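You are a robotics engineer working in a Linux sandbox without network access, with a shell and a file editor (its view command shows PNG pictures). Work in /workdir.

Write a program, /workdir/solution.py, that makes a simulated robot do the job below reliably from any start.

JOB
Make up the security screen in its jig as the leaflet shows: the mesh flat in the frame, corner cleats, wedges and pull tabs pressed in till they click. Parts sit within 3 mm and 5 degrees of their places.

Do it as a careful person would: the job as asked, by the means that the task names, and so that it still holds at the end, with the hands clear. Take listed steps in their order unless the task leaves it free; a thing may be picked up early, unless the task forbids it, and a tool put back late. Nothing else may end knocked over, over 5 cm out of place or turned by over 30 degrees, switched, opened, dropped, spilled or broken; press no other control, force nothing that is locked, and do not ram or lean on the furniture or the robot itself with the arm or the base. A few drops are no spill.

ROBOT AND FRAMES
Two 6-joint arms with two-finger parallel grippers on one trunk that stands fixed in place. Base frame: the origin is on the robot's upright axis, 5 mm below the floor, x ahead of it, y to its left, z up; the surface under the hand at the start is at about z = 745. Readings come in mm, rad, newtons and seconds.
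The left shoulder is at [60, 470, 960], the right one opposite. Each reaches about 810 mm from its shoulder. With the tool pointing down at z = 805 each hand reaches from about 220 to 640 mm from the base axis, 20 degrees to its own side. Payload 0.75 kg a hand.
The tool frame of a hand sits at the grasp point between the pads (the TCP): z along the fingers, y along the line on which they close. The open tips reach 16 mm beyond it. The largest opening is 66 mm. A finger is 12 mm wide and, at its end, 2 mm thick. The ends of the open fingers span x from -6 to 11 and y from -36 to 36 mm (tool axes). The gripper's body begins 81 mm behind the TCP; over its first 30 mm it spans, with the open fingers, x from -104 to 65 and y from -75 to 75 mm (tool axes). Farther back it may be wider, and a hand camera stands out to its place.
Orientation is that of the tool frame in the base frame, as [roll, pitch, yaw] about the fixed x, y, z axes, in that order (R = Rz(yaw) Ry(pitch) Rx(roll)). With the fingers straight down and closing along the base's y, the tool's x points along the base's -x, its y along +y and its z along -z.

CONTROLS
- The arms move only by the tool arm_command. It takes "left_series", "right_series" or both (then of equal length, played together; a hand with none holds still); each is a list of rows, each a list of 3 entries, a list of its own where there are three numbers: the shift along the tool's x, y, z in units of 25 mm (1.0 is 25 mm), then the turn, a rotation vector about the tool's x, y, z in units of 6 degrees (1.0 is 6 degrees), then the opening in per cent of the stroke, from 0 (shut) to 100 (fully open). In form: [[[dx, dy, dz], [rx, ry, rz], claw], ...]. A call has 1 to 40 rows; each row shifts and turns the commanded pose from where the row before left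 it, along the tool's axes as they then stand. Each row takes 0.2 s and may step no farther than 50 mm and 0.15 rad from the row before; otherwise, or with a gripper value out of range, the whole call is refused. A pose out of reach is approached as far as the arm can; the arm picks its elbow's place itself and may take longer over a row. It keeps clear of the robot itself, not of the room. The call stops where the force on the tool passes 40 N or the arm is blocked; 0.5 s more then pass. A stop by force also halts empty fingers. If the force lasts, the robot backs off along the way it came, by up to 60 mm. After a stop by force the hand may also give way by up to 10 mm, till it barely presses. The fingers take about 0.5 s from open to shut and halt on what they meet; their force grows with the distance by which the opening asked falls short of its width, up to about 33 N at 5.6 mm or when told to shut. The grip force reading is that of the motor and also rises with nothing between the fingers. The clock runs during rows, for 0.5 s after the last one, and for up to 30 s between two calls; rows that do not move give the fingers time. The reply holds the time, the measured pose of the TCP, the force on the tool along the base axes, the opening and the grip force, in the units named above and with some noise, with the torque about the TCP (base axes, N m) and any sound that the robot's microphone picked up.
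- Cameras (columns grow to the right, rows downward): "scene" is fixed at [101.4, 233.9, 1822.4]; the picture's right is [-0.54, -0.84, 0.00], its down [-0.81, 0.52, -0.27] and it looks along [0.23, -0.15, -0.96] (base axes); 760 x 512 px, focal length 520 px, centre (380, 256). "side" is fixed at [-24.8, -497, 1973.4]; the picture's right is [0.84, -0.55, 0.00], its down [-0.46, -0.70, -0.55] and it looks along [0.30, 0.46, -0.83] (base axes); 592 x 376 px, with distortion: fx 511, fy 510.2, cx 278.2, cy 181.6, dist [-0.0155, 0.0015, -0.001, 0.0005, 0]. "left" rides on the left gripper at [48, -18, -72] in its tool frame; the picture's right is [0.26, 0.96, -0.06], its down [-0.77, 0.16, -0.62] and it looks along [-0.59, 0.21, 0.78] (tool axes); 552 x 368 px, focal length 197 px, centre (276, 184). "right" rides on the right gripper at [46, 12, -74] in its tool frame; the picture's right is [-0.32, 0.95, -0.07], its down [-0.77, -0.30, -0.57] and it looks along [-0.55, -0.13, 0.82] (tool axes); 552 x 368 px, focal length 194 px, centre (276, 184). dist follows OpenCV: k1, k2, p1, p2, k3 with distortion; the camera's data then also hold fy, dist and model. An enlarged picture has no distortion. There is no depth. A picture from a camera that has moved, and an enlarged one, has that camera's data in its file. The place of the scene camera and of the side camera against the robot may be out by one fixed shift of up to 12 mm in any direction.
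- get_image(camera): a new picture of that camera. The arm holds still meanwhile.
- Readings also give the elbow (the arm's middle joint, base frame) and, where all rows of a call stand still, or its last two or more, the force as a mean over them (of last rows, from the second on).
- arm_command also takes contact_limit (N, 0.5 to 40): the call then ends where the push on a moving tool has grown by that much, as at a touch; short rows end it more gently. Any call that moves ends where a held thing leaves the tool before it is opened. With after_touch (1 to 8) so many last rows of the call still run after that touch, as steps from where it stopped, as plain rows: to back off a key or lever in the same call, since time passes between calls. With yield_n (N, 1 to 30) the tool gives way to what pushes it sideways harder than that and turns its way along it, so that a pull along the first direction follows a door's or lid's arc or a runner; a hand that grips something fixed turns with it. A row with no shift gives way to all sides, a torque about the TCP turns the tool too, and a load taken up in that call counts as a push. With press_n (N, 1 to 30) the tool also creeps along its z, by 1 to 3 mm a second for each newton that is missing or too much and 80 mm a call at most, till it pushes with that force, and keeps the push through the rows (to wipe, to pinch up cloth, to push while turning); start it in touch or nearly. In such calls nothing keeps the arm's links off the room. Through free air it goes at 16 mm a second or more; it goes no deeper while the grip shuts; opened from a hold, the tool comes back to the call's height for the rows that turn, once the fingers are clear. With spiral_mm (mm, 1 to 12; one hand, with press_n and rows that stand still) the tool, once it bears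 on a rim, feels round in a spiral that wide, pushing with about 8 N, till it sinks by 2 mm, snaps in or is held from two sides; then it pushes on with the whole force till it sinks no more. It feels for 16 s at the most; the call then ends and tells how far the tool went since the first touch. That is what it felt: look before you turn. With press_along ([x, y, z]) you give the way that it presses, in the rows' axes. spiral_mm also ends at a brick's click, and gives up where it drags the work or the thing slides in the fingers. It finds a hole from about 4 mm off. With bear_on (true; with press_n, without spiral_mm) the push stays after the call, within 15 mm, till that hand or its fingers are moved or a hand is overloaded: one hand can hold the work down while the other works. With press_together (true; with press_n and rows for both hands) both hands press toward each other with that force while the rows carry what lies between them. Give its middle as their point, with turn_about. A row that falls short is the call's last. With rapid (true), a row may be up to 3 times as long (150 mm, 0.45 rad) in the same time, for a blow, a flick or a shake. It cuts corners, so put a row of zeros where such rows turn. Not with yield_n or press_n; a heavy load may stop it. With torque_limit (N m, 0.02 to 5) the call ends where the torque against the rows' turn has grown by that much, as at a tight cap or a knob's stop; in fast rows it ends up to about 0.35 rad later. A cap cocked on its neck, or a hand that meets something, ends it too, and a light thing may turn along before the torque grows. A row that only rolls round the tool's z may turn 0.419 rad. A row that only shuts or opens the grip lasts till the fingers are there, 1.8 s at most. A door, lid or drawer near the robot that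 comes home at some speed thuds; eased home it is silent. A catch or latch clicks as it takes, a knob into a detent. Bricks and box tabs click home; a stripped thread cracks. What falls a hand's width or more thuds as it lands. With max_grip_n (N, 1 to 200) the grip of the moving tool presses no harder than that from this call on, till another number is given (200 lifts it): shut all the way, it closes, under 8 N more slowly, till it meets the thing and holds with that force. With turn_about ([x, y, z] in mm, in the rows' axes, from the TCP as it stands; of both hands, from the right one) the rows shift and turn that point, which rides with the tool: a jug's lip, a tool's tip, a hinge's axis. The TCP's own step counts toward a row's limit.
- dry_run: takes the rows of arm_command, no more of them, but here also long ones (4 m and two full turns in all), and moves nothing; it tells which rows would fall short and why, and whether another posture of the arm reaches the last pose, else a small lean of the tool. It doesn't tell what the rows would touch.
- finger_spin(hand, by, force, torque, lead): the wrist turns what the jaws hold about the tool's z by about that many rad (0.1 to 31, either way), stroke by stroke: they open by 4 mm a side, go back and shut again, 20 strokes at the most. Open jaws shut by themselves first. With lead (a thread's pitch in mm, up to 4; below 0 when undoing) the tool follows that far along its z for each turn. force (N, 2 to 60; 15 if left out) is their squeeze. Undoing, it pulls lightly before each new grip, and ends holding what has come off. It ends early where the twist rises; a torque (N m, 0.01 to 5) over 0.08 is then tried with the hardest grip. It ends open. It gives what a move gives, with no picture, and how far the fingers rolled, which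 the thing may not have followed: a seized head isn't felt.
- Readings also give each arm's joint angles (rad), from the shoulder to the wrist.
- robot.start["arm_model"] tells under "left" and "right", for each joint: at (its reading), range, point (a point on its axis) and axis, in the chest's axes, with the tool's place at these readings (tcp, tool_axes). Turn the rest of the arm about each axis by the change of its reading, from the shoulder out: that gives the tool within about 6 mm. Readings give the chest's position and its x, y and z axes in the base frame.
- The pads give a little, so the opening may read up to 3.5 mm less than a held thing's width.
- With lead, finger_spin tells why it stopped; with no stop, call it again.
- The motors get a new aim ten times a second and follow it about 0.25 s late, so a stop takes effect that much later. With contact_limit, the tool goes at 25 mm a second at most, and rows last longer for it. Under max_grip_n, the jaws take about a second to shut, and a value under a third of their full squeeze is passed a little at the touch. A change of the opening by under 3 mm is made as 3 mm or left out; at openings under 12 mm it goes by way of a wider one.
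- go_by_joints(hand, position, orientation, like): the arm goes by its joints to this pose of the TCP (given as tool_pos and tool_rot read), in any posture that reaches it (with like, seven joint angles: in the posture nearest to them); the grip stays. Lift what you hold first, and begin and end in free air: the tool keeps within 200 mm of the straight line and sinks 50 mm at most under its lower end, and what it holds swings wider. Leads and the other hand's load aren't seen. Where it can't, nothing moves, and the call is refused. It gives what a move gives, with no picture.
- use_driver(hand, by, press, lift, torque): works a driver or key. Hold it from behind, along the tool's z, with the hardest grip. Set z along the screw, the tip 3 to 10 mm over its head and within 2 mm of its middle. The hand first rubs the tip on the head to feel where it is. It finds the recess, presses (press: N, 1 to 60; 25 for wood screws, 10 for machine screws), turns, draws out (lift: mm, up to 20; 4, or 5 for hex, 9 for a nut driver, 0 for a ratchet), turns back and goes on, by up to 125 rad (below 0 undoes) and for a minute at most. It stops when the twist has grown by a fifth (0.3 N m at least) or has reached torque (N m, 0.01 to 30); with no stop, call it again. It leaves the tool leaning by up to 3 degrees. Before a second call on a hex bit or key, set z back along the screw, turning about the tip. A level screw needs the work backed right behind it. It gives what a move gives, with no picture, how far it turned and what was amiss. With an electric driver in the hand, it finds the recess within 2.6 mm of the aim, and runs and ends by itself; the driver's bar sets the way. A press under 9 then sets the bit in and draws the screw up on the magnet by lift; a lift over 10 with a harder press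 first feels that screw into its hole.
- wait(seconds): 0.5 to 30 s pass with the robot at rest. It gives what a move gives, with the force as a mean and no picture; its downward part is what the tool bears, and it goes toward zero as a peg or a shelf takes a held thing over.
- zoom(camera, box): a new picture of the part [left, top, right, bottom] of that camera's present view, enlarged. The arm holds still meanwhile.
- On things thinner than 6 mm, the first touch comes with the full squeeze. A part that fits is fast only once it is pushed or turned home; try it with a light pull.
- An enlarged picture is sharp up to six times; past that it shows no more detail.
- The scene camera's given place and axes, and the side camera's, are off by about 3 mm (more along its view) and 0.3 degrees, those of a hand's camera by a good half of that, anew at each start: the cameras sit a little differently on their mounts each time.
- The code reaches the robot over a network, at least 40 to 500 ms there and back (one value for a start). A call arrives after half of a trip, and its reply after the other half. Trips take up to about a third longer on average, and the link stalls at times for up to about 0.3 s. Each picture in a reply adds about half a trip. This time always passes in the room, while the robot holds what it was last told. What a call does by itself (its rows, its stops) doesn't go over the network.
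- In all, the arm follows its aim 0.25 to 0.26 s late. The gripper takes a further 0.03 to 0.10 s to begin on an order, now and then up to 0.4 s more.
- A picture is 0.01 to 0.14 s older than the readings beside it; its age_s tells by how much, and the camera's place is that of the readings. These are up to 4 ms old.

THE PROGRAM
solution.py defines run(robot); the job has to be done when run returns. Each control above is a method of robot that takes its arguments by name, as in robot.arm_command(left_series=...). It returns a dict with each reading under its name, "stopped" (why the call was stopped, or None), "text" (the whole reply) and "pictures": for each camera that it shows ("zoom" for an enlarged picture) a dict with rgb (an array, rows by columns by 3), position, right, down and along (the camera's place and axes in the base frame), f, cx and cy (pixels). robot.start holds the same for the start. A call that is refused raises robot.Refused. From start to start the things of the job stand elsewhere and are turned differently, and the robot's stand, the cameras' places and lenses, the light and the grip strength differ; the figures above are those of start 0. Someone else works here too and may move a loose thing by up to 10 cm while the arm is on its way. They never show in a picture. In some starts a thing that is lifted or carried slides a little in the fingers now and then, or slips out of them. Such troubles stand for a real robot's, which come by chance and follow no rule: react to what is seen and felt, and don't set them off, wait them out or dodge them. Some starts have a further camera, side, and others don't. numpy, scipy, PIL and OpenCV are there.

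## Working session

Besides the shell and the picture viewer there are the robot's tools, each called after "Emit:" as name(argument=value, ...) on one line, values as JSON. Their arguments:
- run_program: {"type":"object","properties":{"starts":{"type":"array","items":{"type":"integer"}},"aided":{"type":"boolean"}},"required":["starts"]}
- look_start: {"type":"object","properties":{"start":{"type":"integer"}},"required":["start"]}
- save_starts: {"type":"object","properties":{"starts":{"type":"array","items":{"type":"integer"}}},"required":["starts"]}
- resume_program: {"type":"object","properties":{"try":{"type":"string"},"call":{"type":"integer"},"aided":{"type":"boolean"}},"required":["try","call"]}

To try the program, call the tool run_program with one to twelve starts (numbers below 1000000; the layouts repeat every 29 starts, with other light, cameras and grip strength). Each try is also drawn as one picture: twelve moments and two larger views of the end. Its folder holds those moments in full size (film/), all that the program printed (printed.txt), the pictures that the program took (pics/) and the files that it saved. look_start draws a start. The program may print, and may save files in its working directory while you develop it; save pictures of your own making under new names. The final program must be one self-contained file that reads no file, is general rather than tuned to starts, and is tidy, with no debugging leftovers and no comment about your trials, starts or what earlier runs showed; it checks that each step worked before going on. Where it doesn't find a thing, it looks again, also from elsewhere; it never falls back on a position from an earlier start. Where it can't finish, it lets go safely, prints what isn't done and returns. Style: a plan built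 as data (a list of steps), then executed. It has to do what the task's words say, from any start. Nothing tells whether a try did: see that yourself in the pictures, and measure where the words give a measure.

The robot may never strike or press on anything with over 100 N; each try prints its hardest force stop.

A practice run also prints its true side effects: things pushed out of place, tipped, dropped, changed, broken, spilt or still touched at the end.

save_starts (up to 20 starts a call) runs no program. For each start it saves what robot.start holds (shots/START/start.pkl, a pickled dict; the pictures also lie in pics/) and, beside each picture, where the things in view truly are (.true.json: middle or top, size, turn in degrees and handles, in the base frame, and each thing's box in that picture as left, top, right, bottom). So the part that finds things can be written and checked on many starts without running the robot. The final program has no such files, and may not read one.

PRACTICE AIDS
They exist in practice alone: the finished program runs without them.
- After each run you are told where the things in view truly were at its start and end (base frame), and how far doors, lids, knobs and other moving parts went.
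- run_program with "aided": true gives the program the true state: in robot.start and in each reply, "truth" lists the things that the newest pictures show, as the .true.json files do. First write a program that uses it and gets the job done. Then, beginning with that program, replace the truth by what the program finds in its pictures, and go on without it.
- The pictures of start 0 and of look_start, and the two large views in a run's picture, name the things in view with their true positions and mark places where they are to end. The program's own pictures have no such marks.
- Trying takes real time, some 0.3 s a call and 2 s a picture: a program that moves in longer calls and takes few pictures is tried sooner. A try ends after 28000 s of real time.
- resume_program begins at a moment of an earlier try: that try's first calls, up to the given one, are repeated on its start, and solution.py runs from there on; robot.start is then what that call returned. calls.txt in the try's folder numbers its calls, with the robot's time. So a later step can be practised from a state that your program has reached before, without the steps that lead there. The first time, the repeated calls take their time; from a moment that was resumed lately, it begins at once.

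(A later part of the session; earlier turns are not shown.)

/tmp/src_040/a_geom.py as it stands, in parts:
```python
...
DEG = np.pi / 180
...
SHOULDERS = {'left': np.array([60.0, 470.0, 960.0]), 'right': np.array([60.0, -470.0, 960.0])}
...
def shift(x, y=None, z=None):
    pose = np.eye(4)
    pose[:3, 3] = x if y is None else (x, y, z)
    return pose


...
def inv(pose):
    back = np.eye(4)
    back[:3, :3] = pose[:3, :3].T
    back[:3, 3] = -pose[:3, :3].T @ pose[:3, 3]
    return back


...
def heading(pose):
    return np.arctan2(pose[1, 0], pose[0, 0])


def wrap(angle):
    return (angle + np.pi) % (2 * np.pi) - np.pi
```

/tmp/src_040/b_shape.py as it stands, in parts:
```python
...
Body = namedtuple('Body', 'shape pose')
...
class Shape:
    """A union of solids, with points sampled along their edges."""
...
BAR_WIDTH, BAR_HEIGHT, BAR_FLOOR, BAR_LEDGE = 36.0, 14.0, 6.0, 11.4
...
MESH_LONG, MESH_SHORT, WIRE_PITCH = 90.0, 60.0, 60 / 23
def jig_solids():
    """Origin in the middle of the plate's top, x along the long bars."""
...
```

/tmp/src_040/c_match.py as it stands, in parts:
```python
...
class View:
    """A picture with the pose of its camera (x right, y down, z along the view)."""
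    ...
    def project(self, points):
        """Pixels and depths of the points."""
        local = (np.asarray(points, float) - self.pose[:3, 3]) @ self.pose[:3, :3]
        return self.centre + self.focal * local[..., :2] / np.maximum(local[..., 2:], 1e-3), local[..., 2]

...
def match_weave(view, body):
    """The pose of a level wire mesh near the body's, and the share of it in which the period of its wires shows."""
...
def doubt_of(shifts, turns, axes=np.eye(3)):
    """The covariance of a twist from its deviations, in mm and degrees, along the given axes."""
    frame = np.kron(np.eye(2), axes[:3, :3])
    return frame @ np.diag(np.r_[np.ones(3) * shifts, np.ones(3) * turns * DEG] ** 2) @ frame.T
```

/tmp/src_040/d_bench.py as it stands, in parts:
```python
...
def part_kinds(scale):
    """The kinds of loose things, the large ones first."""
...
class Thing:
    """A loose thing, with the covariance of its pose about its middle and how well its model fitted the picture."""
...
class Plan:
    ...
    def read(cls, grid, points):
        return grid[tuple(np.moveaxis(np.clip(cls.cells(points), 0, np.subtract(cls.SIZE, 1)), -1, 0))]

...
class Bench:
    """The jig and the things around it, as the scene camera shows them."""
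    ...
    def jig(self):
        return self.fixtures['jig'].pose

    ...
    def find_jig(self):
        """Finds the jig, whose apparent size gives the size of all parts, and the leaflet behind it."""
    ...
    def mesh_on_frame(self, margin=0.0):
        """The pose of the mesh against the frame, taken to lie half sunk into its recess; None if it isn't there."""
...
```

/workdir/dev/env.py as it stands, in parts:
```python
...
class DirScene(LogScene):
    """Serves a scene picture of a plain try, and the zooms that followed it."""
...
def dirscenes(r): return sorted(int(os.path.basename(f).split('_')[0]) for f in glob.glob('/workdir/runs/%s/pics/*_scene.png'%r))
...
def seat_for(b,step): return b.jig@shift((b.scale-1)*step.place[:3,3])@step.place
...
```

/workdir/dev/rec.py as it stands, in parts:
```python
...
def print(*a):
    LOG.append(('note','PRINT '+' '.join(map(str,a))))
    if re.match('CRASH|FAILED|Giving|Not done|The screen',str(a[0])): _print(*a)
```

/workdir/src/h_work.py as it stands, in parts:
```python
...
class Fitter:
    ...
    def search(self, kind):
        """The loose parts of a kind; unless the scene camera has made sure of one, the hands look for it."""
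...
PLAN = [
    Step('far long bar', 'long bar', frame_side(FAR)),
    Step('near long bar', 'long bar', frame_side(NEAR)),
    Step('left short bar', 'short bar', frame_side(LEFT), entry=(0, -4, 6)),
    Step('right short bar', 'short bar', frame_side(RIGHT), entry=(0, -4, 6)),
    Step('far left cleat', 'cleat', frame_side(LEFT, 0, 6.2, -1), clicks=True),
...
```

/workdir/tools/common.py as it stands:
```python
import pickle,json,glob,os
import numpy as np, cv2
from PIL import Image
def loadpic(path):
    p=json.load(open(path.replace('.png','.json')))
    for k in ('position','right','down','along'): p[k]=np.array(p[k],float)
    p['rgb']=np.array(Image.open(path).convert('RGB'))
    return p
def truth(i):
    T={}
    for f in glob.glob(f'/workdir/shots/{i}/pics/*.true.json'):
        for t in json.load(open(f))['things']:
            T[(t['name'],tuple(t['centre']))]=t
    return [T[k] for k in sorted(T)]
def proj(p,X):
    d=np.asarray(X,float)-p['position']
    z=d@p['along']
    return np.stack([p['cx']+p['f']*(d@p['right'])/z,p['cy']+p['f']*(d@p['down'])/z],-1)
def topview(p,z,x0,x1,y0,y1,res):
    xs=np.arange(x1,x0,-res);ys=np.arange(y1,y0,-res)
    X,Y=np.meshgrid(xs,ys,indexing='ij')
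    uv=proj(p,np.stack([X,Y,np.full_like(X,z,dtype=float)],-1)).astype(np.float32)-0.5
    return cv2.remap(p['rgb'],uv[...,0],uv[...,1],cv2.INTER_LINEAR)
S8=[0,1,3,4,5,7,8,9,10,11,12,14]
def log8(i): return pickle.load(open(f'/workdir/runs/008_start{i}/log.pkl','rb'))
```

View /workdir/runs/043_start424/film.png

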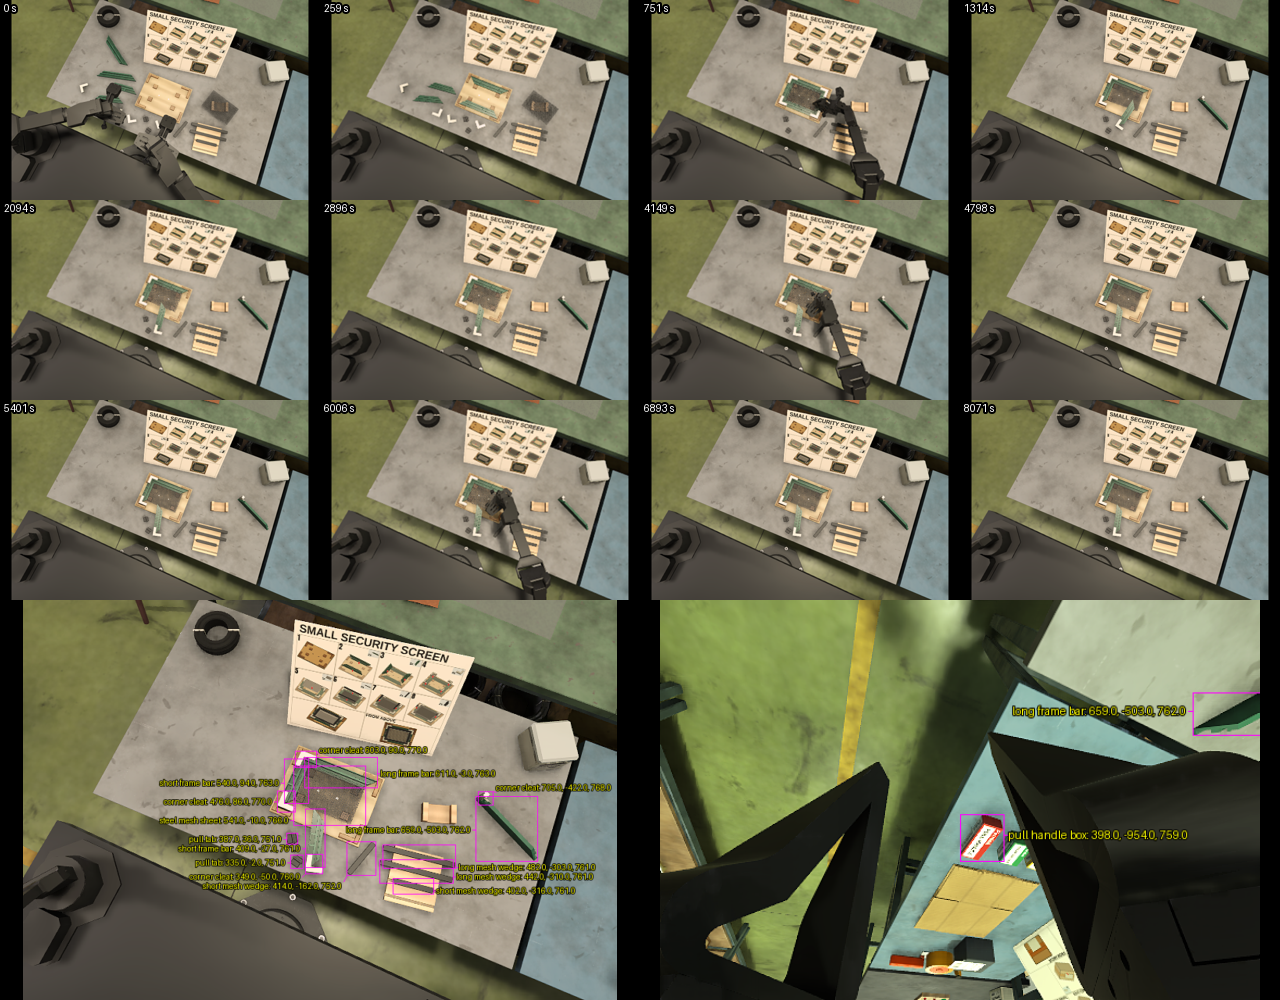

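```bash
cd /workdir && cat tools/sheet.py; python3 tools/sheet.py 043_start424 434 442 444 452 456 470 488 503 508 521 535 547 >/dev/null; awk '$1>=395 && $1<=530 {printf "%s:%s:%s ", $1,$2,substr($4,1,3)}' runs/043_start424/calls.txt; sed -n '/^class Arm/,$p' src/f_arm.py
```

```text
import sys,glob,os
from PIL import Image, ImageDraw
run=sys.argv[1]; fs=[glob.glob(f'/workdir/runs/{run}/pics/{int(n):03d}_*.png')[0] for n in sys.argv[2:]]
s=Image.new('RGB',(3*510,((len(fs)+2)//3)*340))
for k,f in enumerate(fs):
    i=Image.open(f).resize((510,340),Image.LANCZOS); ImageDraw.Draw(i).text((4,4),os.path.basename(f)); s.paste(i,((k%3)*510,(k//3)*340))
s.save('/tmp/a.png')
395:735.0:arm 396:736.3:arm 397:737.8:arm 398:738.0:get 399:741.3:arm 400:741.5:get 401:743.3:arm 402:744.7:arm 403:746.0:arm 404:747.8:arm 405:749.5:arm 406:751.2:arm 407:751.4:get 408:753.6:arm 409:755.2:arm 410:760.7:arm 411:760.9:zoo 412:763.8:go_ 413:772.5:arm 414:774.4:arm 415:774.6:get 416:776.6:arm 417:777.8:arm 418:780.7:arm 419:782.2:arm 420:783.2:arm 421:784.7:arm 422:793.4:arm 423:794.8:arm 424:795.0:zoo 425:797.7:go_ 426:806.4:arm 427:808.3:arm 428:808.7:get 429:810.7:arm 430:811.9:arm 431:812.9:arm 432:813.8:arm 433:816.9:arm 434:818.0:arm 435:819.0:arm 436:819.9:arm 437:820.8:arm 438:821.7:arm 439:823.3:arm 440:832.0:arm 441:833.3:arm 442:833.5:zoo 443:836.2:go_ 444:845.2:arm 445:847.1:arm 446:847.3:get 447:849.3:arm 448:850.4:arm 449:853.5:arm 450:854.5:arm 451:855.4:arm 452:856.3:arm 453:857.8:arm 454:866.6:arm 455:867.9:arm 456:868.1:zoo 457:870.9:go_ 458:879.6:arm 459:881.9:arm 460:882.1:get 461:884.1:arm 462:885.9:arm 463:887.6:arm 464:889.5:arm 465:891.4:arm 466:893.5:arm 467:894.6:arm 468:896.1:arm 469:897.1:go_ 470:905.9:arm 471:907.0:arm 472:907.2:get 473:907.6:zoo 474:910.3:go_ 475:919.0:arm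 476:921.1:arm 477:921.4:get 478:923.5:arm 479:925.5:arm 480:927.4:arm 481:928.5:arm 482:930.0:arm 483:931.0:go_ 484:939.7:arm 485:940.9:arm 486:941.1:get 487:941.4:zoo 488:944.1:go_ 489:951.4:arm 490:951.6:get 491:953.8:arm 492:955.8:arm 493:957.7:arm 494:958.8:arm 495:960.3:arm 496:961.3:go_ 497:967.6:arm 498:967.8:get 499:968.2:zoo 500:970.9:go_ 501:978.4:arm 502:978.6:get 503:980.8:arm 504:982.7:arm 505:983.8:arm 506:987.6:arm 507:988.5:arm 508:990.0:arm 509:996.4:arm 510:996.6:zoo 511:999.2:go_ 512:1008.0:arm 513:1010.1:arm 514:1010.3:get 515:1012.3:arm 516:1013.4:arm 517:1016.8:arm 518:1017.7:arm 519:1018.7:arm 520:1020.3:arm 521:1029.0:arm 522:1029.2:zoo 523:1032.0:go_ 524:1039.1:arm 525:1039.3:get 526:1041.3:arm 527:1042.4:arm 528:1043.3:arm 529:1044.3:arm 530:1047.4:arm class Arm:
    """One arm with its gripper and camera.  Poses are the tool's true ones, on the scene camera's map.

    Friction makes each joint trail its command by a lag that depends on the way it last moved; the lags are
    learnt as the arm goes and added to the commands.  The joints are springs, so a force is a further offset.
    """
    STROKE, READING_SIGNS = 65.9, {'left': (-1, 1, 1, -1, 1, -1), 'right': 1}
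    FAST, BRISK, SLOW = 36.0, 15.0, 5.0
    HOOK = np.array([14, 26, 24, 24, 24, 26]) / 1000
    LAG_LIMIT = np.array([25, 55, 55, 60, 45, 35]) / 1000
    STIFFNESS = np.array([100, 260, 200, 25, 100, 18]) * 1000.0

    def __init__(self, robot, side):
        self.robot, self.side = robot, side
        self.joints = self.width = self.force = self.hemmed = None
        self.clicks, self.knocks, self.adrift = 0, 0, True
        self.note(robot.start)
        self.aim, self.opening = chain(side, self.joints)[0], self.STROKE
        self.calibration = Calibration(side, inv(self.aim) @ View(robot.start['pictures'][side]).told)
        self.lags = np.array([[-5, -30, -13, -2, -3, -5], [5, -5, -2, 2, 3, 5]]) / 1000
        self.ways = np.zeros(6)
        self.load = self.load_in_tool = self.load_width = None

    def note(self, reply):
        """Takes in the readings; gives the reason if the robot stopped."""
        pose = shift(reply[f'{self.side}_tool_pos'])
        pose[:3, :3] = Rotation.from_euler('xyz', reply[f'{self.side}_tool_rot']).as_matrix()
        self.joints, self.width = joints_of(self.side, pose), reply[f'{self.side}_grip_width']
        self.force = reply[f'{self.side}_force']
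        self.clicks += bool(re.search('heard.*(snap|click)', reply['text']))
        self.adrift |= 'out of reach' in reply['text']
        self.hemmed = "the robot's body" in reply['text']
        return reply['stopped']

    @property
    def pose(self):
        return self.calibration.tool(self.joints)

    @property
    def tip(self):
        return apply(self.pose, TIP)

    @property
    def fingers(self):
        return Body(finger_shape(round(2 * self.width) / 2), self.pose)

    def joints_for(self, pose):
        return np.clip(self.calibration.joints(pose), JOINT_LOW, JOINT_HIGH)

    def check_reach(self, pose, tolerance):
        if stride(self.calibration.tool(self.joints_for(pose)), pose) > tolerance:
            raise Trouble(f'the {self.side} arm does not reach that far')

    def give(self, force):
        """The offsets of the joints' commands that make the fingertips push with this force."""
        pose, rates = chain(self.side, self.joints)
        return rates.T @ np.r_[force, np.cross(pose[:3, :3] @ TIP, force)] / self.STIFFNESS

    def lose_aim(self):
        self.aim, self.adrift = chain(self.side, self.joints + self.lags.mean(0))[0], True

    def anchor(self):
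        """Restates the commanded pose, which a stop leaves unknown.  The tool has to be in free air."""
        if self.adrift:
            self.lose_aim()
            angles = Rotation.from_matrix(self.aim[:3, :3]).as_euler('xyz')
            posture = np.insert(self.joints * self.READING_SIGNS[self.side], 2, 0)
            with contextlib.suppress(self.robot.Refused):
                self.adrift = bool(self.note(self.robot.go_by_joints(
                    hand=self.side, position=self.aim[:3, 3].tolist(), orientation=angles.tolist(), like=posture.tolist())))

    def send(self, aims, touching=False):
        """Commands these poses in turn; tells whether all went through.  Only an intended touch may stop them."""
        rows, claw = [], float(np.clip(100 * self.opening / self.STROKE, 0, 100))
        for aim in aims:
            count = int(stride(self.aim, aim) / 48) + 1
            for step in [twist_between(self.aim, aim) / count] * count:
                row, self.aim = inv(self.aim) @ twisted(self.aim, step), twisted(self.aim, step)
                rows.append([(row[:3, 3] / 25).tolist(), (rotvec(row) / (6 * DEG)).tolist(), claw])
        for first in range(0, len(rows), 40):
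            stop = self.note(self.robot.arm_command(**{f'{self.side}_series': rows[first:first + 40]})) or ''
            if stop:
                self.lose_aim()
            if self.load and ('left the tool' in stop or self.width < max(self.load_width - 4, 0.3)):
                thing, self.load = self.load, None
                raise Lost(thing, 'slipped out of the fingers')
            if stop and not touching and 'left the tool' not in stop:
                self.knocks += 1
                raise Trouble(f'the {self.side} arm was {stop.split(";")[0]}')
            if stop:
                return False
        return True

    def follow(self, *legs, force=np.zeros(3), touching=False):
        """Goes straight in joint space along legs of (joints, mm a row)."""
        start, aims, give = self.joints, [], self.give(force)
        for end, pace in legs:
            poses = [chain(self.side, joints)[0] for joints in np.linspace(start, end, 5)]
            count = max(1, round(4 * max(map(stride, poses, poses[1:])) / pace))
            for joints in np.linspace(start, end, count + 1)[1:]:
                self.ways = np.clip(self.ways + (end - start) / count / 0.0015, -1, 1)
                lag = self.lags.mean(0) + self.ways * (self.lags[1] - self.lags[0]) / 2
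                aims.append(chain(self.side, joints + lag + give)[0])
            start = end
        return self.send(aims, touching)

    def arrive(self, pose, legs=()):
        """Comes down on the pose through free air with every joint on the move, and learns the lags from it."""
        goal = self.joints_for(pose)
        back = self.joints_for(shift(14 * Z) @ pose) - goal
        rising = (back < 0.004).astype(int)
        hook = goal + (1 - 2 * rising) * np.maximum(np.abs(back), self.HOOK)
        self.anchor()
        self.follow(*legs, (hook, self.BRISK), (hook, self.BRISK), (goal, 9.0))
        miss = goal - self.joints
        if np.abs(miss).max() > 0.08 or self.force[2] > 11:
            self.knocks, self.adrift = self.knocks + 1, True
            raise Trouble(f'the {self.side} arm did not get where it was sent')
        if not self.adrift:
            change = np.clip(miss, -0.015, 0.015) * np.where(rising == [[0], [1]], 0.6, 0.2)
            self.lags = np.clip(self.lags + change, -self.LAG_LIMIT, self.LAG_LIMIT)
            self.adrift = (np.abs(self.lags) == self.LAG_LIMIT).any()

    def settle(self, pose, points, tolerance):
        """Repeats the arrival until these points of the tool frame lie within the tolerance, which widens."""
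        self.check_reach(pose, 8.0)
        for attempt in range(16):
            if (apart(self.pose, pose, points) < np.multiply(tolerance, 1.14 ** attempt)).all():
                return
            self.arrive(pose)
        raise Trouble(f'the {self.side} arm does not come to rest where it should')

    def glide(self, step, pace=SLOW):
        """Shifts the tool in a straight line; it may touch things on the way."""
        count = int(np.linalg.norm(step) / 25) + 1
        legs = [(self.joints_for(shift(step * (k + 1) / count) @ self.pose), pace) for k in range(count)]
        return self.follow(*legs, touching=True)

    def stand_off(self):
        """Gets the hand away from the robot's plinth, where most moves would be held back."""
        for step in ((12, 0, 3), (15, 0, 12), (20, 0, 20)):
            if plinth_room(self.side, self.joints[None])[0] < 1 or self.hemmed:
                self.glide(np.array(step))

    def rise(self):
        self.glide(32 * along_pads(self.pose), 8.0)

    def sink(self, depth, up=Z):
        """Lowers the fingertips by this much, or till they bear lightly on something."""
        height = self.tip[2] - depth
        going = self.glide(-depth * up / up[2])
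        for _ in range(2):
            if going and self.tip[2] > height + 1.0 and self.force[2] < 9:
                going = self.send([shift(max(height - self.tip[2], -2.5) * Z) @ self.aim], touching=True)

    def press(self, most):
        """Bears down ever harder, up to about this force or till something clicks, and lets off again."""
        start, give, clicks, tip = joints_of(self.side, self.aim), self.give(-Z), self.clicks, self.tip
        for force in np.linspace(0, most, int(np.ceil(most / 6)) + 1)[1:]:
            if not self.send([chain(self.side, start + (force - less) * give)[0] for less in (2.5, 0)], touching=True):
                return self.clicks > clicks
            if self.clicks > clicks or np.linalg.norm(self.tip - tip) > 9:
                break
        self.send([chain(self.side, start + share * force * give)[0] for share in (0.6, 0.3, 0)], touching=True)
        return self.clicks > clicks

    def drag(self, pose, load, most=8.0):
        """Takes the tool to the pose while it bears on something, pulling as much as friction asks, up to the most."""
        goal, pull = apply(pose, TIP), np.zeros(3)
        way = unit((goal - self.tip) * (1, 1, 0))
        for _ in range(10 + int(np.linalg.norm(goal - self.tip) / 8)):
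            tip, left = self.tip, twist_between(self.pose, pose, self.tip) * (1, 1, 0, 1, 1, 1)
            step = left * min(1, 15 / max(np.linalg.norm(left[:3]), 1))
            joints = self.joints_for(twisted(self.pose, step, tip))
            if not self.follow((joints, self.SLOW), force=pull - load * Z, touching=True):
                return
            short = (tip + step[:3] - self.tip) * (1, 1, 0)
            pull += unit(short) * min(0.5 + 0.2 * np.linalg.norm(short), 1.5) * most / 8
            if (goal - self.tip) @ way < 0.4 or np.linalg.norm(pull) > most or abs(goal - self.tip)[2] > 9:
                break
        self.follow((self.joints, self.SLOW), force=-load * Z, touching=True)

    def grip(self, opening):
        self.opening = opening
        self.send([self.aim] * 2)

    def lift(self, thing, in_tool, width):
        self.load, self.load_in_tool, self.load_width = thing, in_tool, width
        thing.merit, thing.unclear, thing.handled = max(thing.merit, SURE), False, True
        self.glide(35 * Z, 9.0)

    def release(self):
        """Eases off, opens the fingers and lifts them clear."""
        if self.load:
            self.load.pose, self.load = self.pose @ self.load_in_tool, None
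        self.opening = max(self.width + 8, 21 * (self.width > 3))
        self.follow(*[(self.joints, self.SLOW)] * 2, touching=True)
        self.rise()

    def sweep(self, poses, openings):
        for pose, self.opening in zip(poses, openings):
            self.follow((self.joints_for(pose), 9.0))

    def picture(self):
        view = View(self.robot.get_image(camera=self.side)['pictures'][self.side])
        self.joints = joints_of(self.side, view.told @ inv(self.calibration.mount))
        view.pose = self.camera(self.calibration.values)
        self.calibration.wander(self.pose[:3, 3])
        return view

    def camera(self, values):
        return self.calibration.camera(self.joints, values)

    def learn_fingers(self, view):
        """Finds the camera's place on the gripper from how it sees the fingers."""
        tips, roots = (Body(finger_shape(self.width, FINGER_SECTIONS[k:k + 2]), np.eye(4)) for k in (0, 1))
        self.calibration.learn(view, self.calibration.camera_in_tool, TIP, [tips], [roots], doubt_of(0.5, 0.2))
```

View /tmp/a.png

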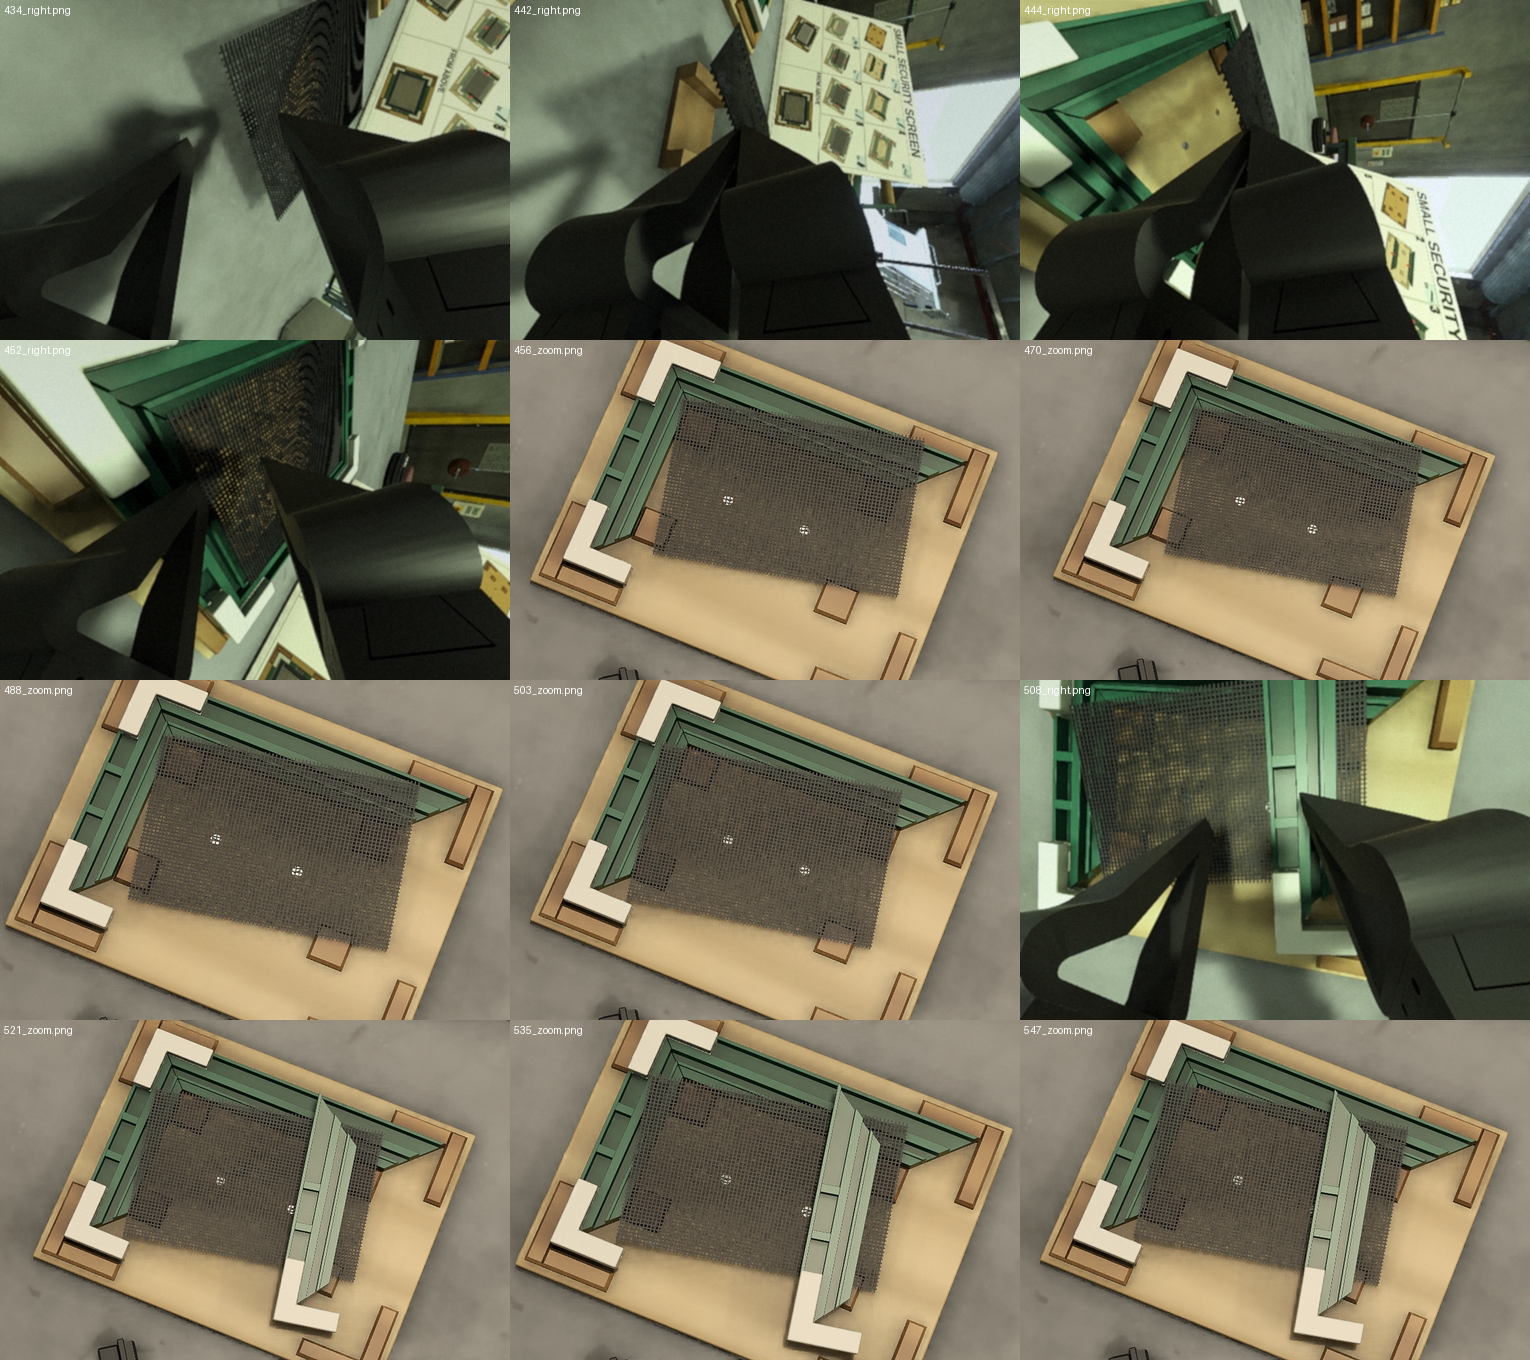

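```bash
cd /workdir && python3 - <<'EOF'
from PIL import Image
import numpy as np
d='runs/043_start424/'
def L(f,g=.6): return Image.fromarray((255*(np.array(Image.open(d+f).convert('RGB'))/255.)**g).astype('u1'))
a=L('film/02_751s.png',.7); print(a.size); w,h=a.size
ims=[a.crop((int(w*.36),int(h*.33),int(w*.78),int(h*.75))),L('pics/452_right.png'),L('pics/508_right.png'),L('pics/520_scene.png',.8)]
s=Image.new('RGB',(1500,1000))
for k,i in enumerate(ims): s.paste(i.resize((750,500),Image.LANCZOS),((k%2)*750,(k//2)*500))
s.save('/tmp/b.png')
EOF
python3 tools/sheet.py 043_start414 512 520 522 530 535 544 568 584 594 >/dev/null
```

```text
(640, 400)
```

View /tmp/b.png

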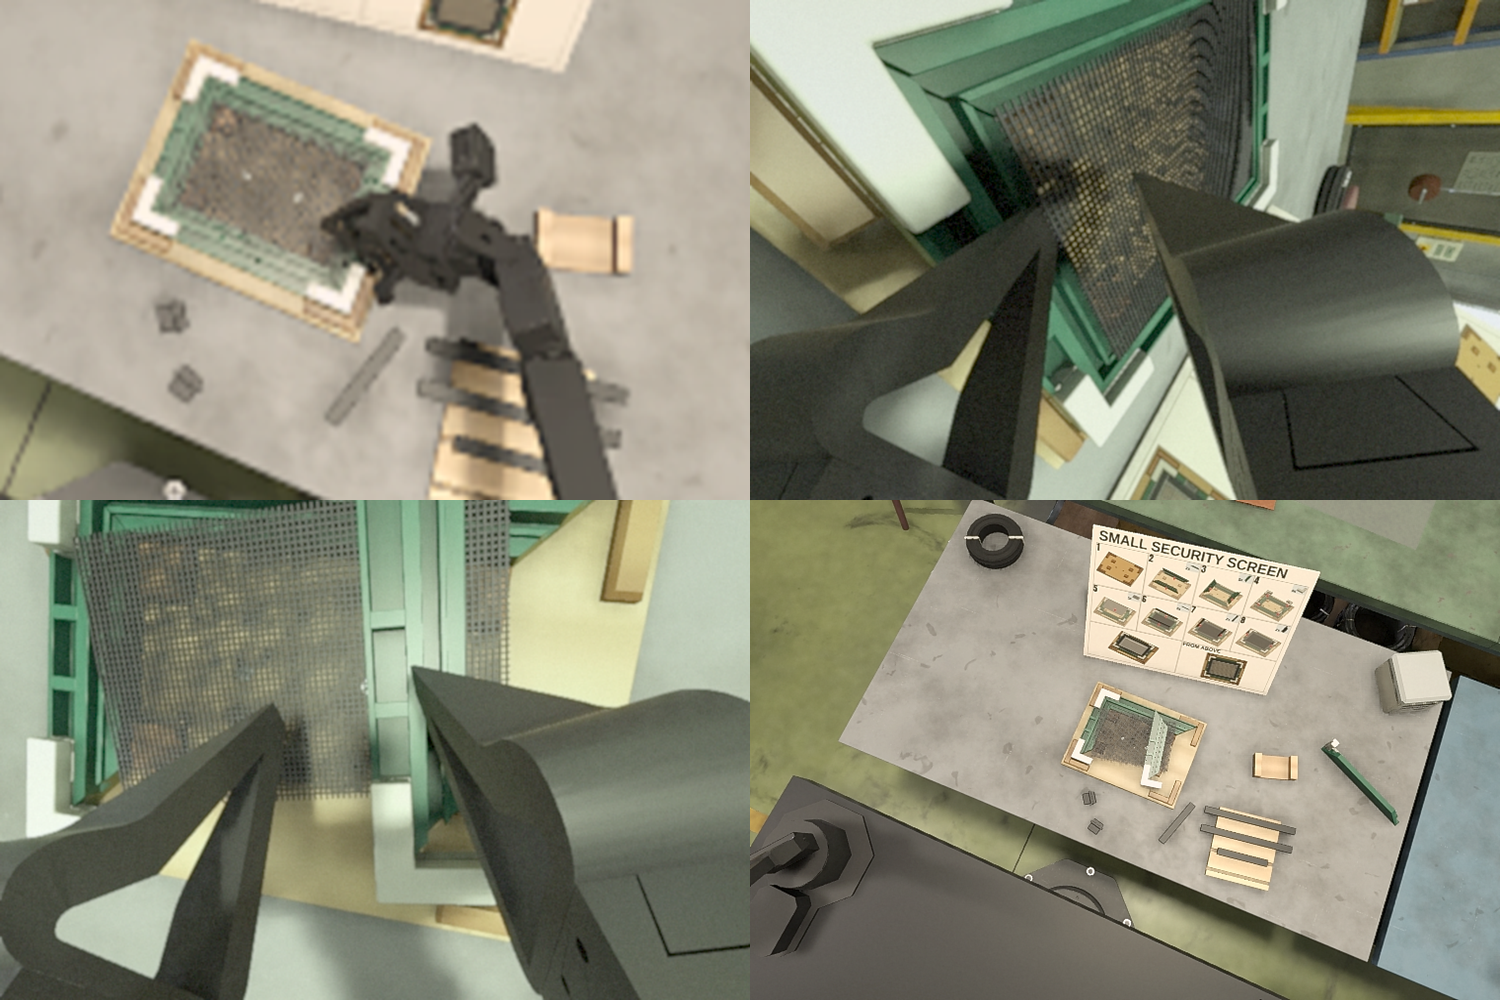

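View /tmp/a.png

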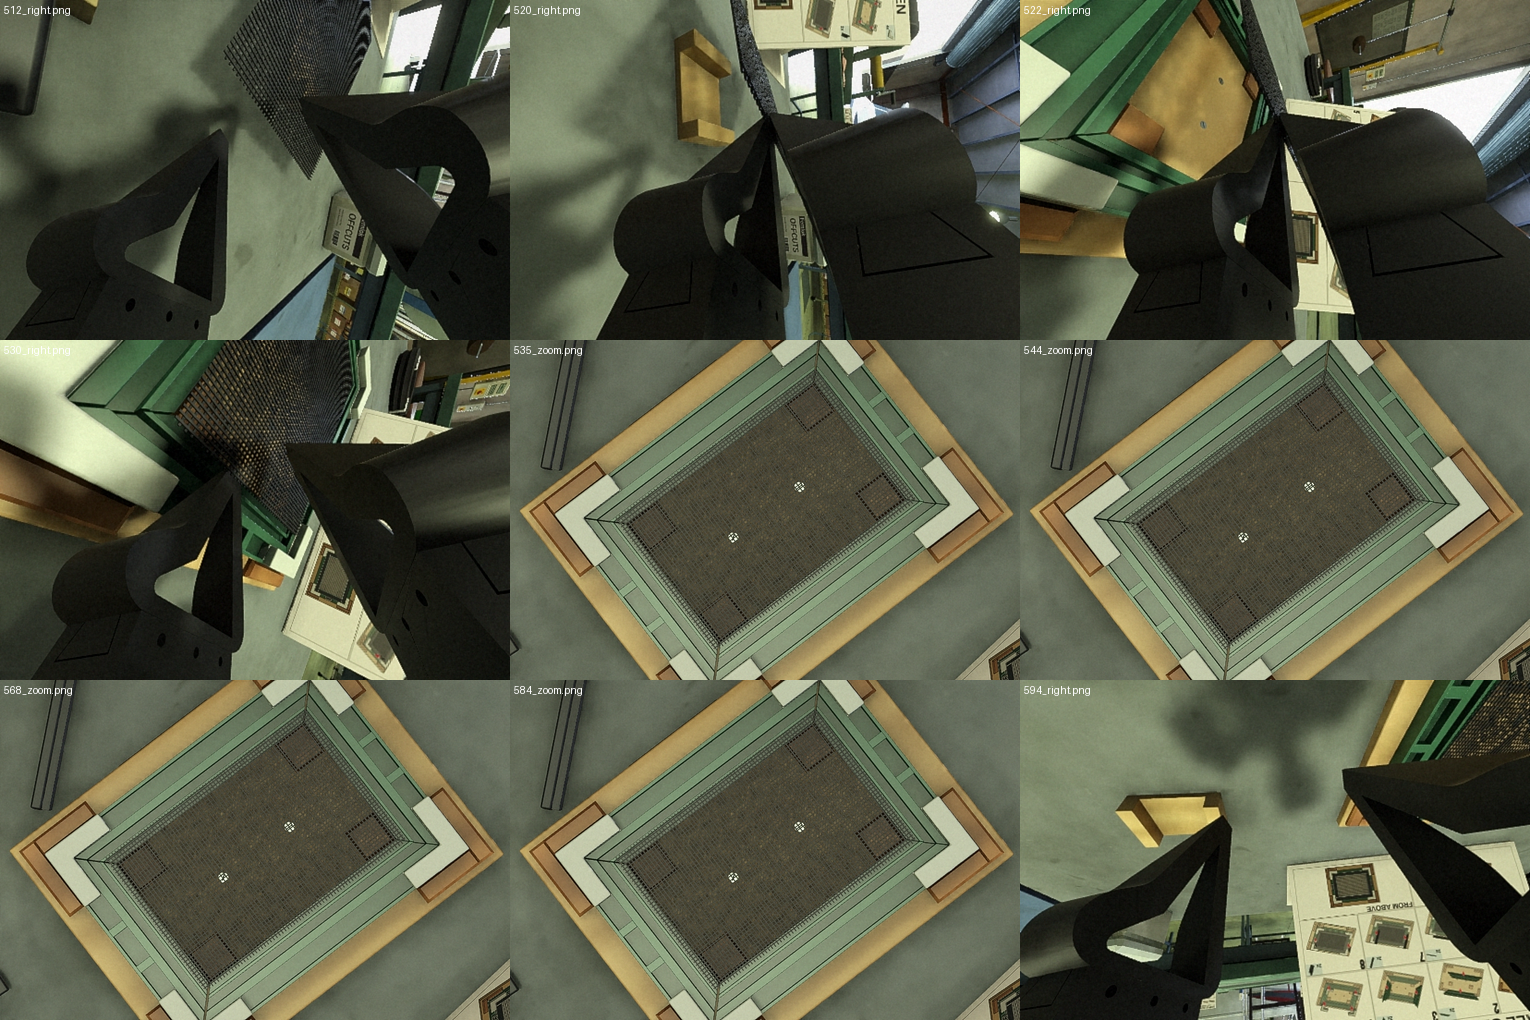

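```bash
cd /workdir && grep -n "^BITE\|^GAPES\|STEEP.*=\|^BAR_\|WIRE_PITCH.*=\|MESH_LONG.*=" src/*.py | head; sed -n '/^def bar_solids/,/^def [ac-z]/p' src/b_shape.py; cat > /tmp/t.py <<'EOF'
exec(open('/workdir/dev/env.py').read())
r='043_start414'; S=DirScene(r,dirscenes(r)[1]); print(dirscenes(r)[:3])
b=Bench(S); b.find_jig(); print(b.scale,b.jig[:3,3],heading(b.jig)/DEG)
shape,pose=b.kinds['mesh'].shape,b.jig@shift((BAR_LEDGE+BAR_HEIGHT)/2*b.scale*Z)
for n in (535,544,552,560):
    v=View(loadpic('runs/%s/pics/%d_zoom.png'%(r,n))); p,s=match_weave(v,Body(shape,pose)); q=inv(pose)@p
    print(n,round(s,2),q[:2,3],round(heading(q)/DEG,1),'px per wire',WIRE_PITCH*b.scale*v.focal/v.project(pose[:3,3])[1])
EOF
python3 /tmp/t.py
```

```text
src/b_shape.py:116:BAR_WIDTH, BAR_HEIGHT, BAR_FLOOR, BAR_LEDGE = 36.0, 14.0, 6.0, 11.4
src/b_shape.py:118:MESH_LONG, MESH_SHORT, WIRE_PITCH = 90.0, 60.0, 60 / 23
src/g_plan.py:12:BITE, STEEP, SLOPE, STEEPER = 14.0, 40 * DEG, 17 * DEG, np.array([0, 7, 14, 21]) * DEG
src/g_plan.py:13:GAPES = (28.0, 23.0, 18.0, 13.0)
def bar_solids(half, pocket):
    """Origin under the middle of the outer wall, y inward."""
    steps = (0, 2.4, 14.8, 20.9, 27.3, 29.3, BAR_WIDTH)
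    heights = (BAR_HEIGHT, BAR_FLOOR, BAR_HEIGHT, BAR_FLOOR, BAR_HEIGHT, BAR_LEDGE)
    solids = [Solid([[(end * (half - 0.35 - y), y, z) for y, z in ((a, 0), (b, 0), (b, h), (a, h))]
                     for end in SIDES], GREEN) for a, b, h in zip(steps, steps[1:], heights)]
    ribs = [block((end * 13.3, end * 19), (2.4, 14.8), (BAR_FLOOR, BAR_HEIGHT), GREEN) for end in SIDES]
    return solids + ribs * pocket


def cleat_solids():
[0, 7, 9]
1.049188800988521 [536.31  54.7  754.59] -84.01205683088232
535 0.56 [171.07 174.48] 89.4 px per wire 5.451557565056845
544 0.56 [171.03 177.32] 89.4 px per wire 5.451557565056845
552 0.57 [171.07 180.05] 89.4 px per wire 5.451557565056845
560 0.54 [171.03 177.29] 89.4 px per wire 5.451557565056845
```

```bash
cd /workdir && cat > dev/mk_mesh.py <<'EOF'
exec(open('/workdir/dev/env.py').read())
import json
out={}
for d in sorted(glob.glob('/workdir/runs/%s_start*'%sys.argv[2]))[int(sys.argv[1])::2]:
    r=os.path.basename(d); b=Bench(DirScene(r,dirscenes(r)[1])); b.find_jig(); shape=b.kinds['mesh'].shape; Z_=[]; H=[]
    for f in sorted(glob.glob(d+'/pics/*.json'),key=lambda f:int(os.path.basename(f).split('_')[0])):
        if 'true' in f: continue
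        c=json.load(open(f)); n=int(os.path.basename(f).split('_')[0]); side=f[:-5].split('_')[-1]
        if side=='zoom':
            v=View(loadpic(f[:-4]+'png')); px,dep=v.project(b.jig[:3,3]+13*Z); rad=v.size[1]*dep/v.focal/2-15
            if np.abs(px-v.size/2).max()<12 and abs(rad-shape.radius)<10: Z_.append(n)
        elif side in SHOULDERS and n>0: H.append((n,side))
    out[r]=(b.scale,b.jig,Z_,H)
pickle.dump(out,open('/workdir/dev/mesh_%s_%s.pkl'%(sys.argv[3],sys.argv[1]),'wb'))
EOF
cat >> dev/env.py <<'EOF'
def meshruns():
    D={}
    for f in glob.glob('/workdir/dev/mesh_*.pkl'): D.update(pickle.load(open(f,'rb')))
    return dict(sorted(D.items()))
def framed(scale,jig,n=8):
    b=Bench(None); b.scale=scale; b.kinds=part_kinds(scale); b.fixtures['jig']=Body(Shape(jig_solids(),scale),jig)
    for s in PLAN[:n]:
        t=Thing(b.kinds[s.kind],seat_for(b,s),doubt_of(1,1)); t.seated=True; b.things.append(t)
    return b
def runpic(r,n,side='zoom'): return loadpic('/workdir/runs/%s/pics/%03d_%s.png'%(r,n,side))
EOF
cat > dev/t_weave2.py <<'EOF'
exec(open('/workdir/dev/env.py').read())
out={}; _mw=match_weave
def match_weave(*a):
    global last
    last=_mw(*a); return last
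for r,(s,jig,Zs,H) in list(meshruns().items())[int(sys.argv[1])::2]:
    if len(sys.argv)>3 and not re.search(sys.argv[3],r): continue
    b=framed(s,jig); R=[]
    for n in Zs[:18]:
        v=View(runpic(r,n)); b.close_up=lambda *a:v; p=b.mesh_on_frame(); q=inv(jig)@(last[0] if p is None else p)
        R.append((n,last[1],q[0,3],q[1,3],wrap(2*heading(q))/2/DEG))
    out[r]=R
pickle.dump(out,open('/tmp/wv_%s%s.pkl'%(sys.argv[2],sys.argv[1]),'wb'))
EOF
time (python3 dev/mk_mesh.py 0 '04[0-3]' a & python3 dev/mk_mesh.py 1 '04[0-3]' a; wait); time (python3 dev/t_weave2.py 0 old & python3 dev/t_weave2.py 1 old; wait); python3 - <<'EOF'
import pickle
D={**pickle.load(open('/tmp/wv_old0.pkl','rb')),**pickle.load(open('/tmp/wv_old1.pkl','rb'))}
for r,R in sorted(D.items()):
    if R: print(r[-3:],'share %.2f-%.2f'%(min(x[1] for x in R),max(x[1] for x in R)),' | '.join('%.0f %.0f %.0f'%x[2:] for x in R).replace('-0','0'))
EOF
```

```text
320 share 0.69-0.75 -10 -1 0 | -5 1 0 | -3 0 0 | 0 -1 0 | 1 0 0
321 share 0.67-0.68 0 0 0 | 0 0 0
322 share 0.71-0.74 -10 4 0 | 1 0 0 | -1 -1 0 | 0 0 0
324 share 0.52-0.55 4 0 -1 | 0 0 0 | 0 -1 0
325 share 0.66-0.70 -15 -6 2 | -6 0 0 | -6 0 0 | 0 -1 0 | -1 1 0
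327 share 0.73-0.75 -1 -1 0 | 1 0 0 | 0 0 0 | 1 -1 0
328 share 0.74-0.76 0 0 -1 | 0 0 -1 | -1 0 0
331 share 0.68-0.74 -10 -1 0 | -6 0 0 | 1 0 0 | -1 -1 0
332 share 0.75-0.82 -8 0 -1 | -3 1 0 | -2 0 0 | -1 1 0 | 1 -1 0
333 share 0.74-0.75 4 0 0 | 0 -1 0 | 0 0 0
339 share 0.75-0.77 -9 1 -1 | -1 -4 0 | 1 0 0 | -1 -1 0
340 share 0.65-0.67 2 -3 -1 | -1 1 0 | 0 -1 0
348 share 0.70-0.72 8 1 0 | 1 -1 0 | -1 1 0
352 share 0.76-0.79 1 -4 -1 | 1 0 0 | -1 -1 0 | 1 1 0
355 share 0.73-0.76 1 0 -1 | -1 -1 0 | 1 1 0
358 share 0.44-0.63 6 107 -87 | -13 49 90 | -158 170 85 | -10 48 85 | -5 45 81 | -11 41 83 | -16 40 84 | 25 71 78 | 22 71 78 | 32 75 78 | 27 73 79 | 25 73 78 | 27 76 77 | -16 135 -80 | 11 26 -72 | 28 20 -66 | 26 21 -65 | -19 -32 -70
359 share 0.74-0.78 -1 -3 0 | 1 -1 0 | -1 0 0 | 1 0 0
363 share 0.68-0.72 0 -4 -1 | -1 0 0 | 0 -1 0 | -1 0 0
364 share 0.66-0.71 -9 0 0 | 0 0 0 | -1 0 0 | 0 0 0
365 share 0.74-0.78 0 -3 0 | 0 1 0 | 1 -1 0
366 share 0.62-0.67 -9 1 0 | 1 -1 0 | -1 1 0 | 0 -1 0 | 0 0 0
367 share 0.66-0.70 1 0 -1 | -1 -1 0
370 share 0.75-0.78 2 1 -1 | -1 -1 0 | 1 1 0
371 share 0.63-0.67 5 16 -5 | 1 3 -2 | 1 -1 0 | -1 1 0
372 share 0.70-0.75 -9 -3 0 | -2 0 0 | -1 -1 0 | 1 0 0
373 share 0.68-0.74 -9 1 -1 | -3 0 0 | 1 0 0 | -1 0 0 | 1 -1 0
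374 share 0.73-0.74 -9 0 0 | 1 1 0 | -1 -1 0
375 share 0.67-0.69 0 0 -1 | 1 -2 -1 | -1 0 0 | 1 -1 0 | -1 0 0
376 share 0.75-0.77 2 1 1 | -1 -1 0 | 1 0 0 | -1 1 0
377 share 0.67-0.75 -10 0 -1 | -5 0 0 | -4 0 0 | 1 -1 0 | -1 1 0
384 share 0.70-0.74 -10 -2 -1 | -3 0 -1 | 1 0 0 | 0 -1 0
394 share 0.67-0.73 8 -6 -5 | 3 1 -5 | 1 0 -2 | 0 0 -1 | 1 -1 0 | -1 -1 0
395 share 0.59-0.65 -10 0 2 | 1 0 0 | -1 1 0 | 1 -1 0
396 share 0.67-0.71 -8 2 -1 | -2 0 0 | 0 0 0 | 0 0 0
397 share 0.72-0.74 -8 0 0 | 1 0 0 | 0 -1 0 | 0 1 0
387 share 0.70-0.78 12 -6 -14 | -2 -5 -9 | -1 2 -8 | 6 7 -6 | -10 -5 -4 | -4 -2 0 | 1 1 0 | -1 -1 0 | 1 1 0
407 share 0.64-0.71 137 67 31 | -7 -9 32 | 3 -4 30 | 5 15 28 | 2 -10 16 | 2 2 18 | -3 7 17 | -4 8 16 | -8 0 10 | -7 -1 10 | 3 5 7 | -2 0 5 | -2 1 3 | 0 -1 0 | -1 1 0 | 0 -1 0
409 share 0.75-0.76 0 0 0 | -1 -1 0
412 share 0.69-0.72 -9 -1 -1 | -5 -1 0 | 0 -1 0 | -1 0 0
414 share 0.54-0.57 171 175 90 | 171 178 90 | 171 181 90 | 171 178 90 | 171 176 90 | 171 173 90 | 171 175 90
416 share 0.67-0.73 16 -30 -18 | 18 -30 -18 | 4 0 -1 | 0 -1 0 | 0 0 0 | -1 -1 0
419 share 0.74-0.77 -10 1 -1 | -3 1 0 | -2 -1 0 | -1 0 0 | 1 -1 0
421 share 0.58-0.63 0 -3 0 | 1 0 0 | -1 -1 0
424 share 0.56-0.64 11 16 12 | 9 13 11 | 9 11 11 | -2 4 11 | -4 7 11 | -5 7 11 | -6 7 11 | -5 4 11 | -5 3 11 | 13 -3 11 | 14 1 9 | -7 17 9 | 13 2 12 | 9 3 11 | 3 9 11 | -1 -7 5 | 11 6 2 | 6 -1 0
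427 share 0.70-0.75 5 -4 -1 | 1 -1 0 | 0 0 0 | 0 1 0
430 share 0.71-0.72 -1 0 0 | 0 -1 0
433 share 0.72-0.76 16 -7 -8 | -6 3 -6 | 3 8 -5 | -11 -7 -4 | 0 -1 0 | 2 -1 0 | -1 1 0
real	1m42.756s
user	2m57.858s
sys	0m3.259s

real	2m47.598s
user	5m18.739s
sys	0m12.187s
```

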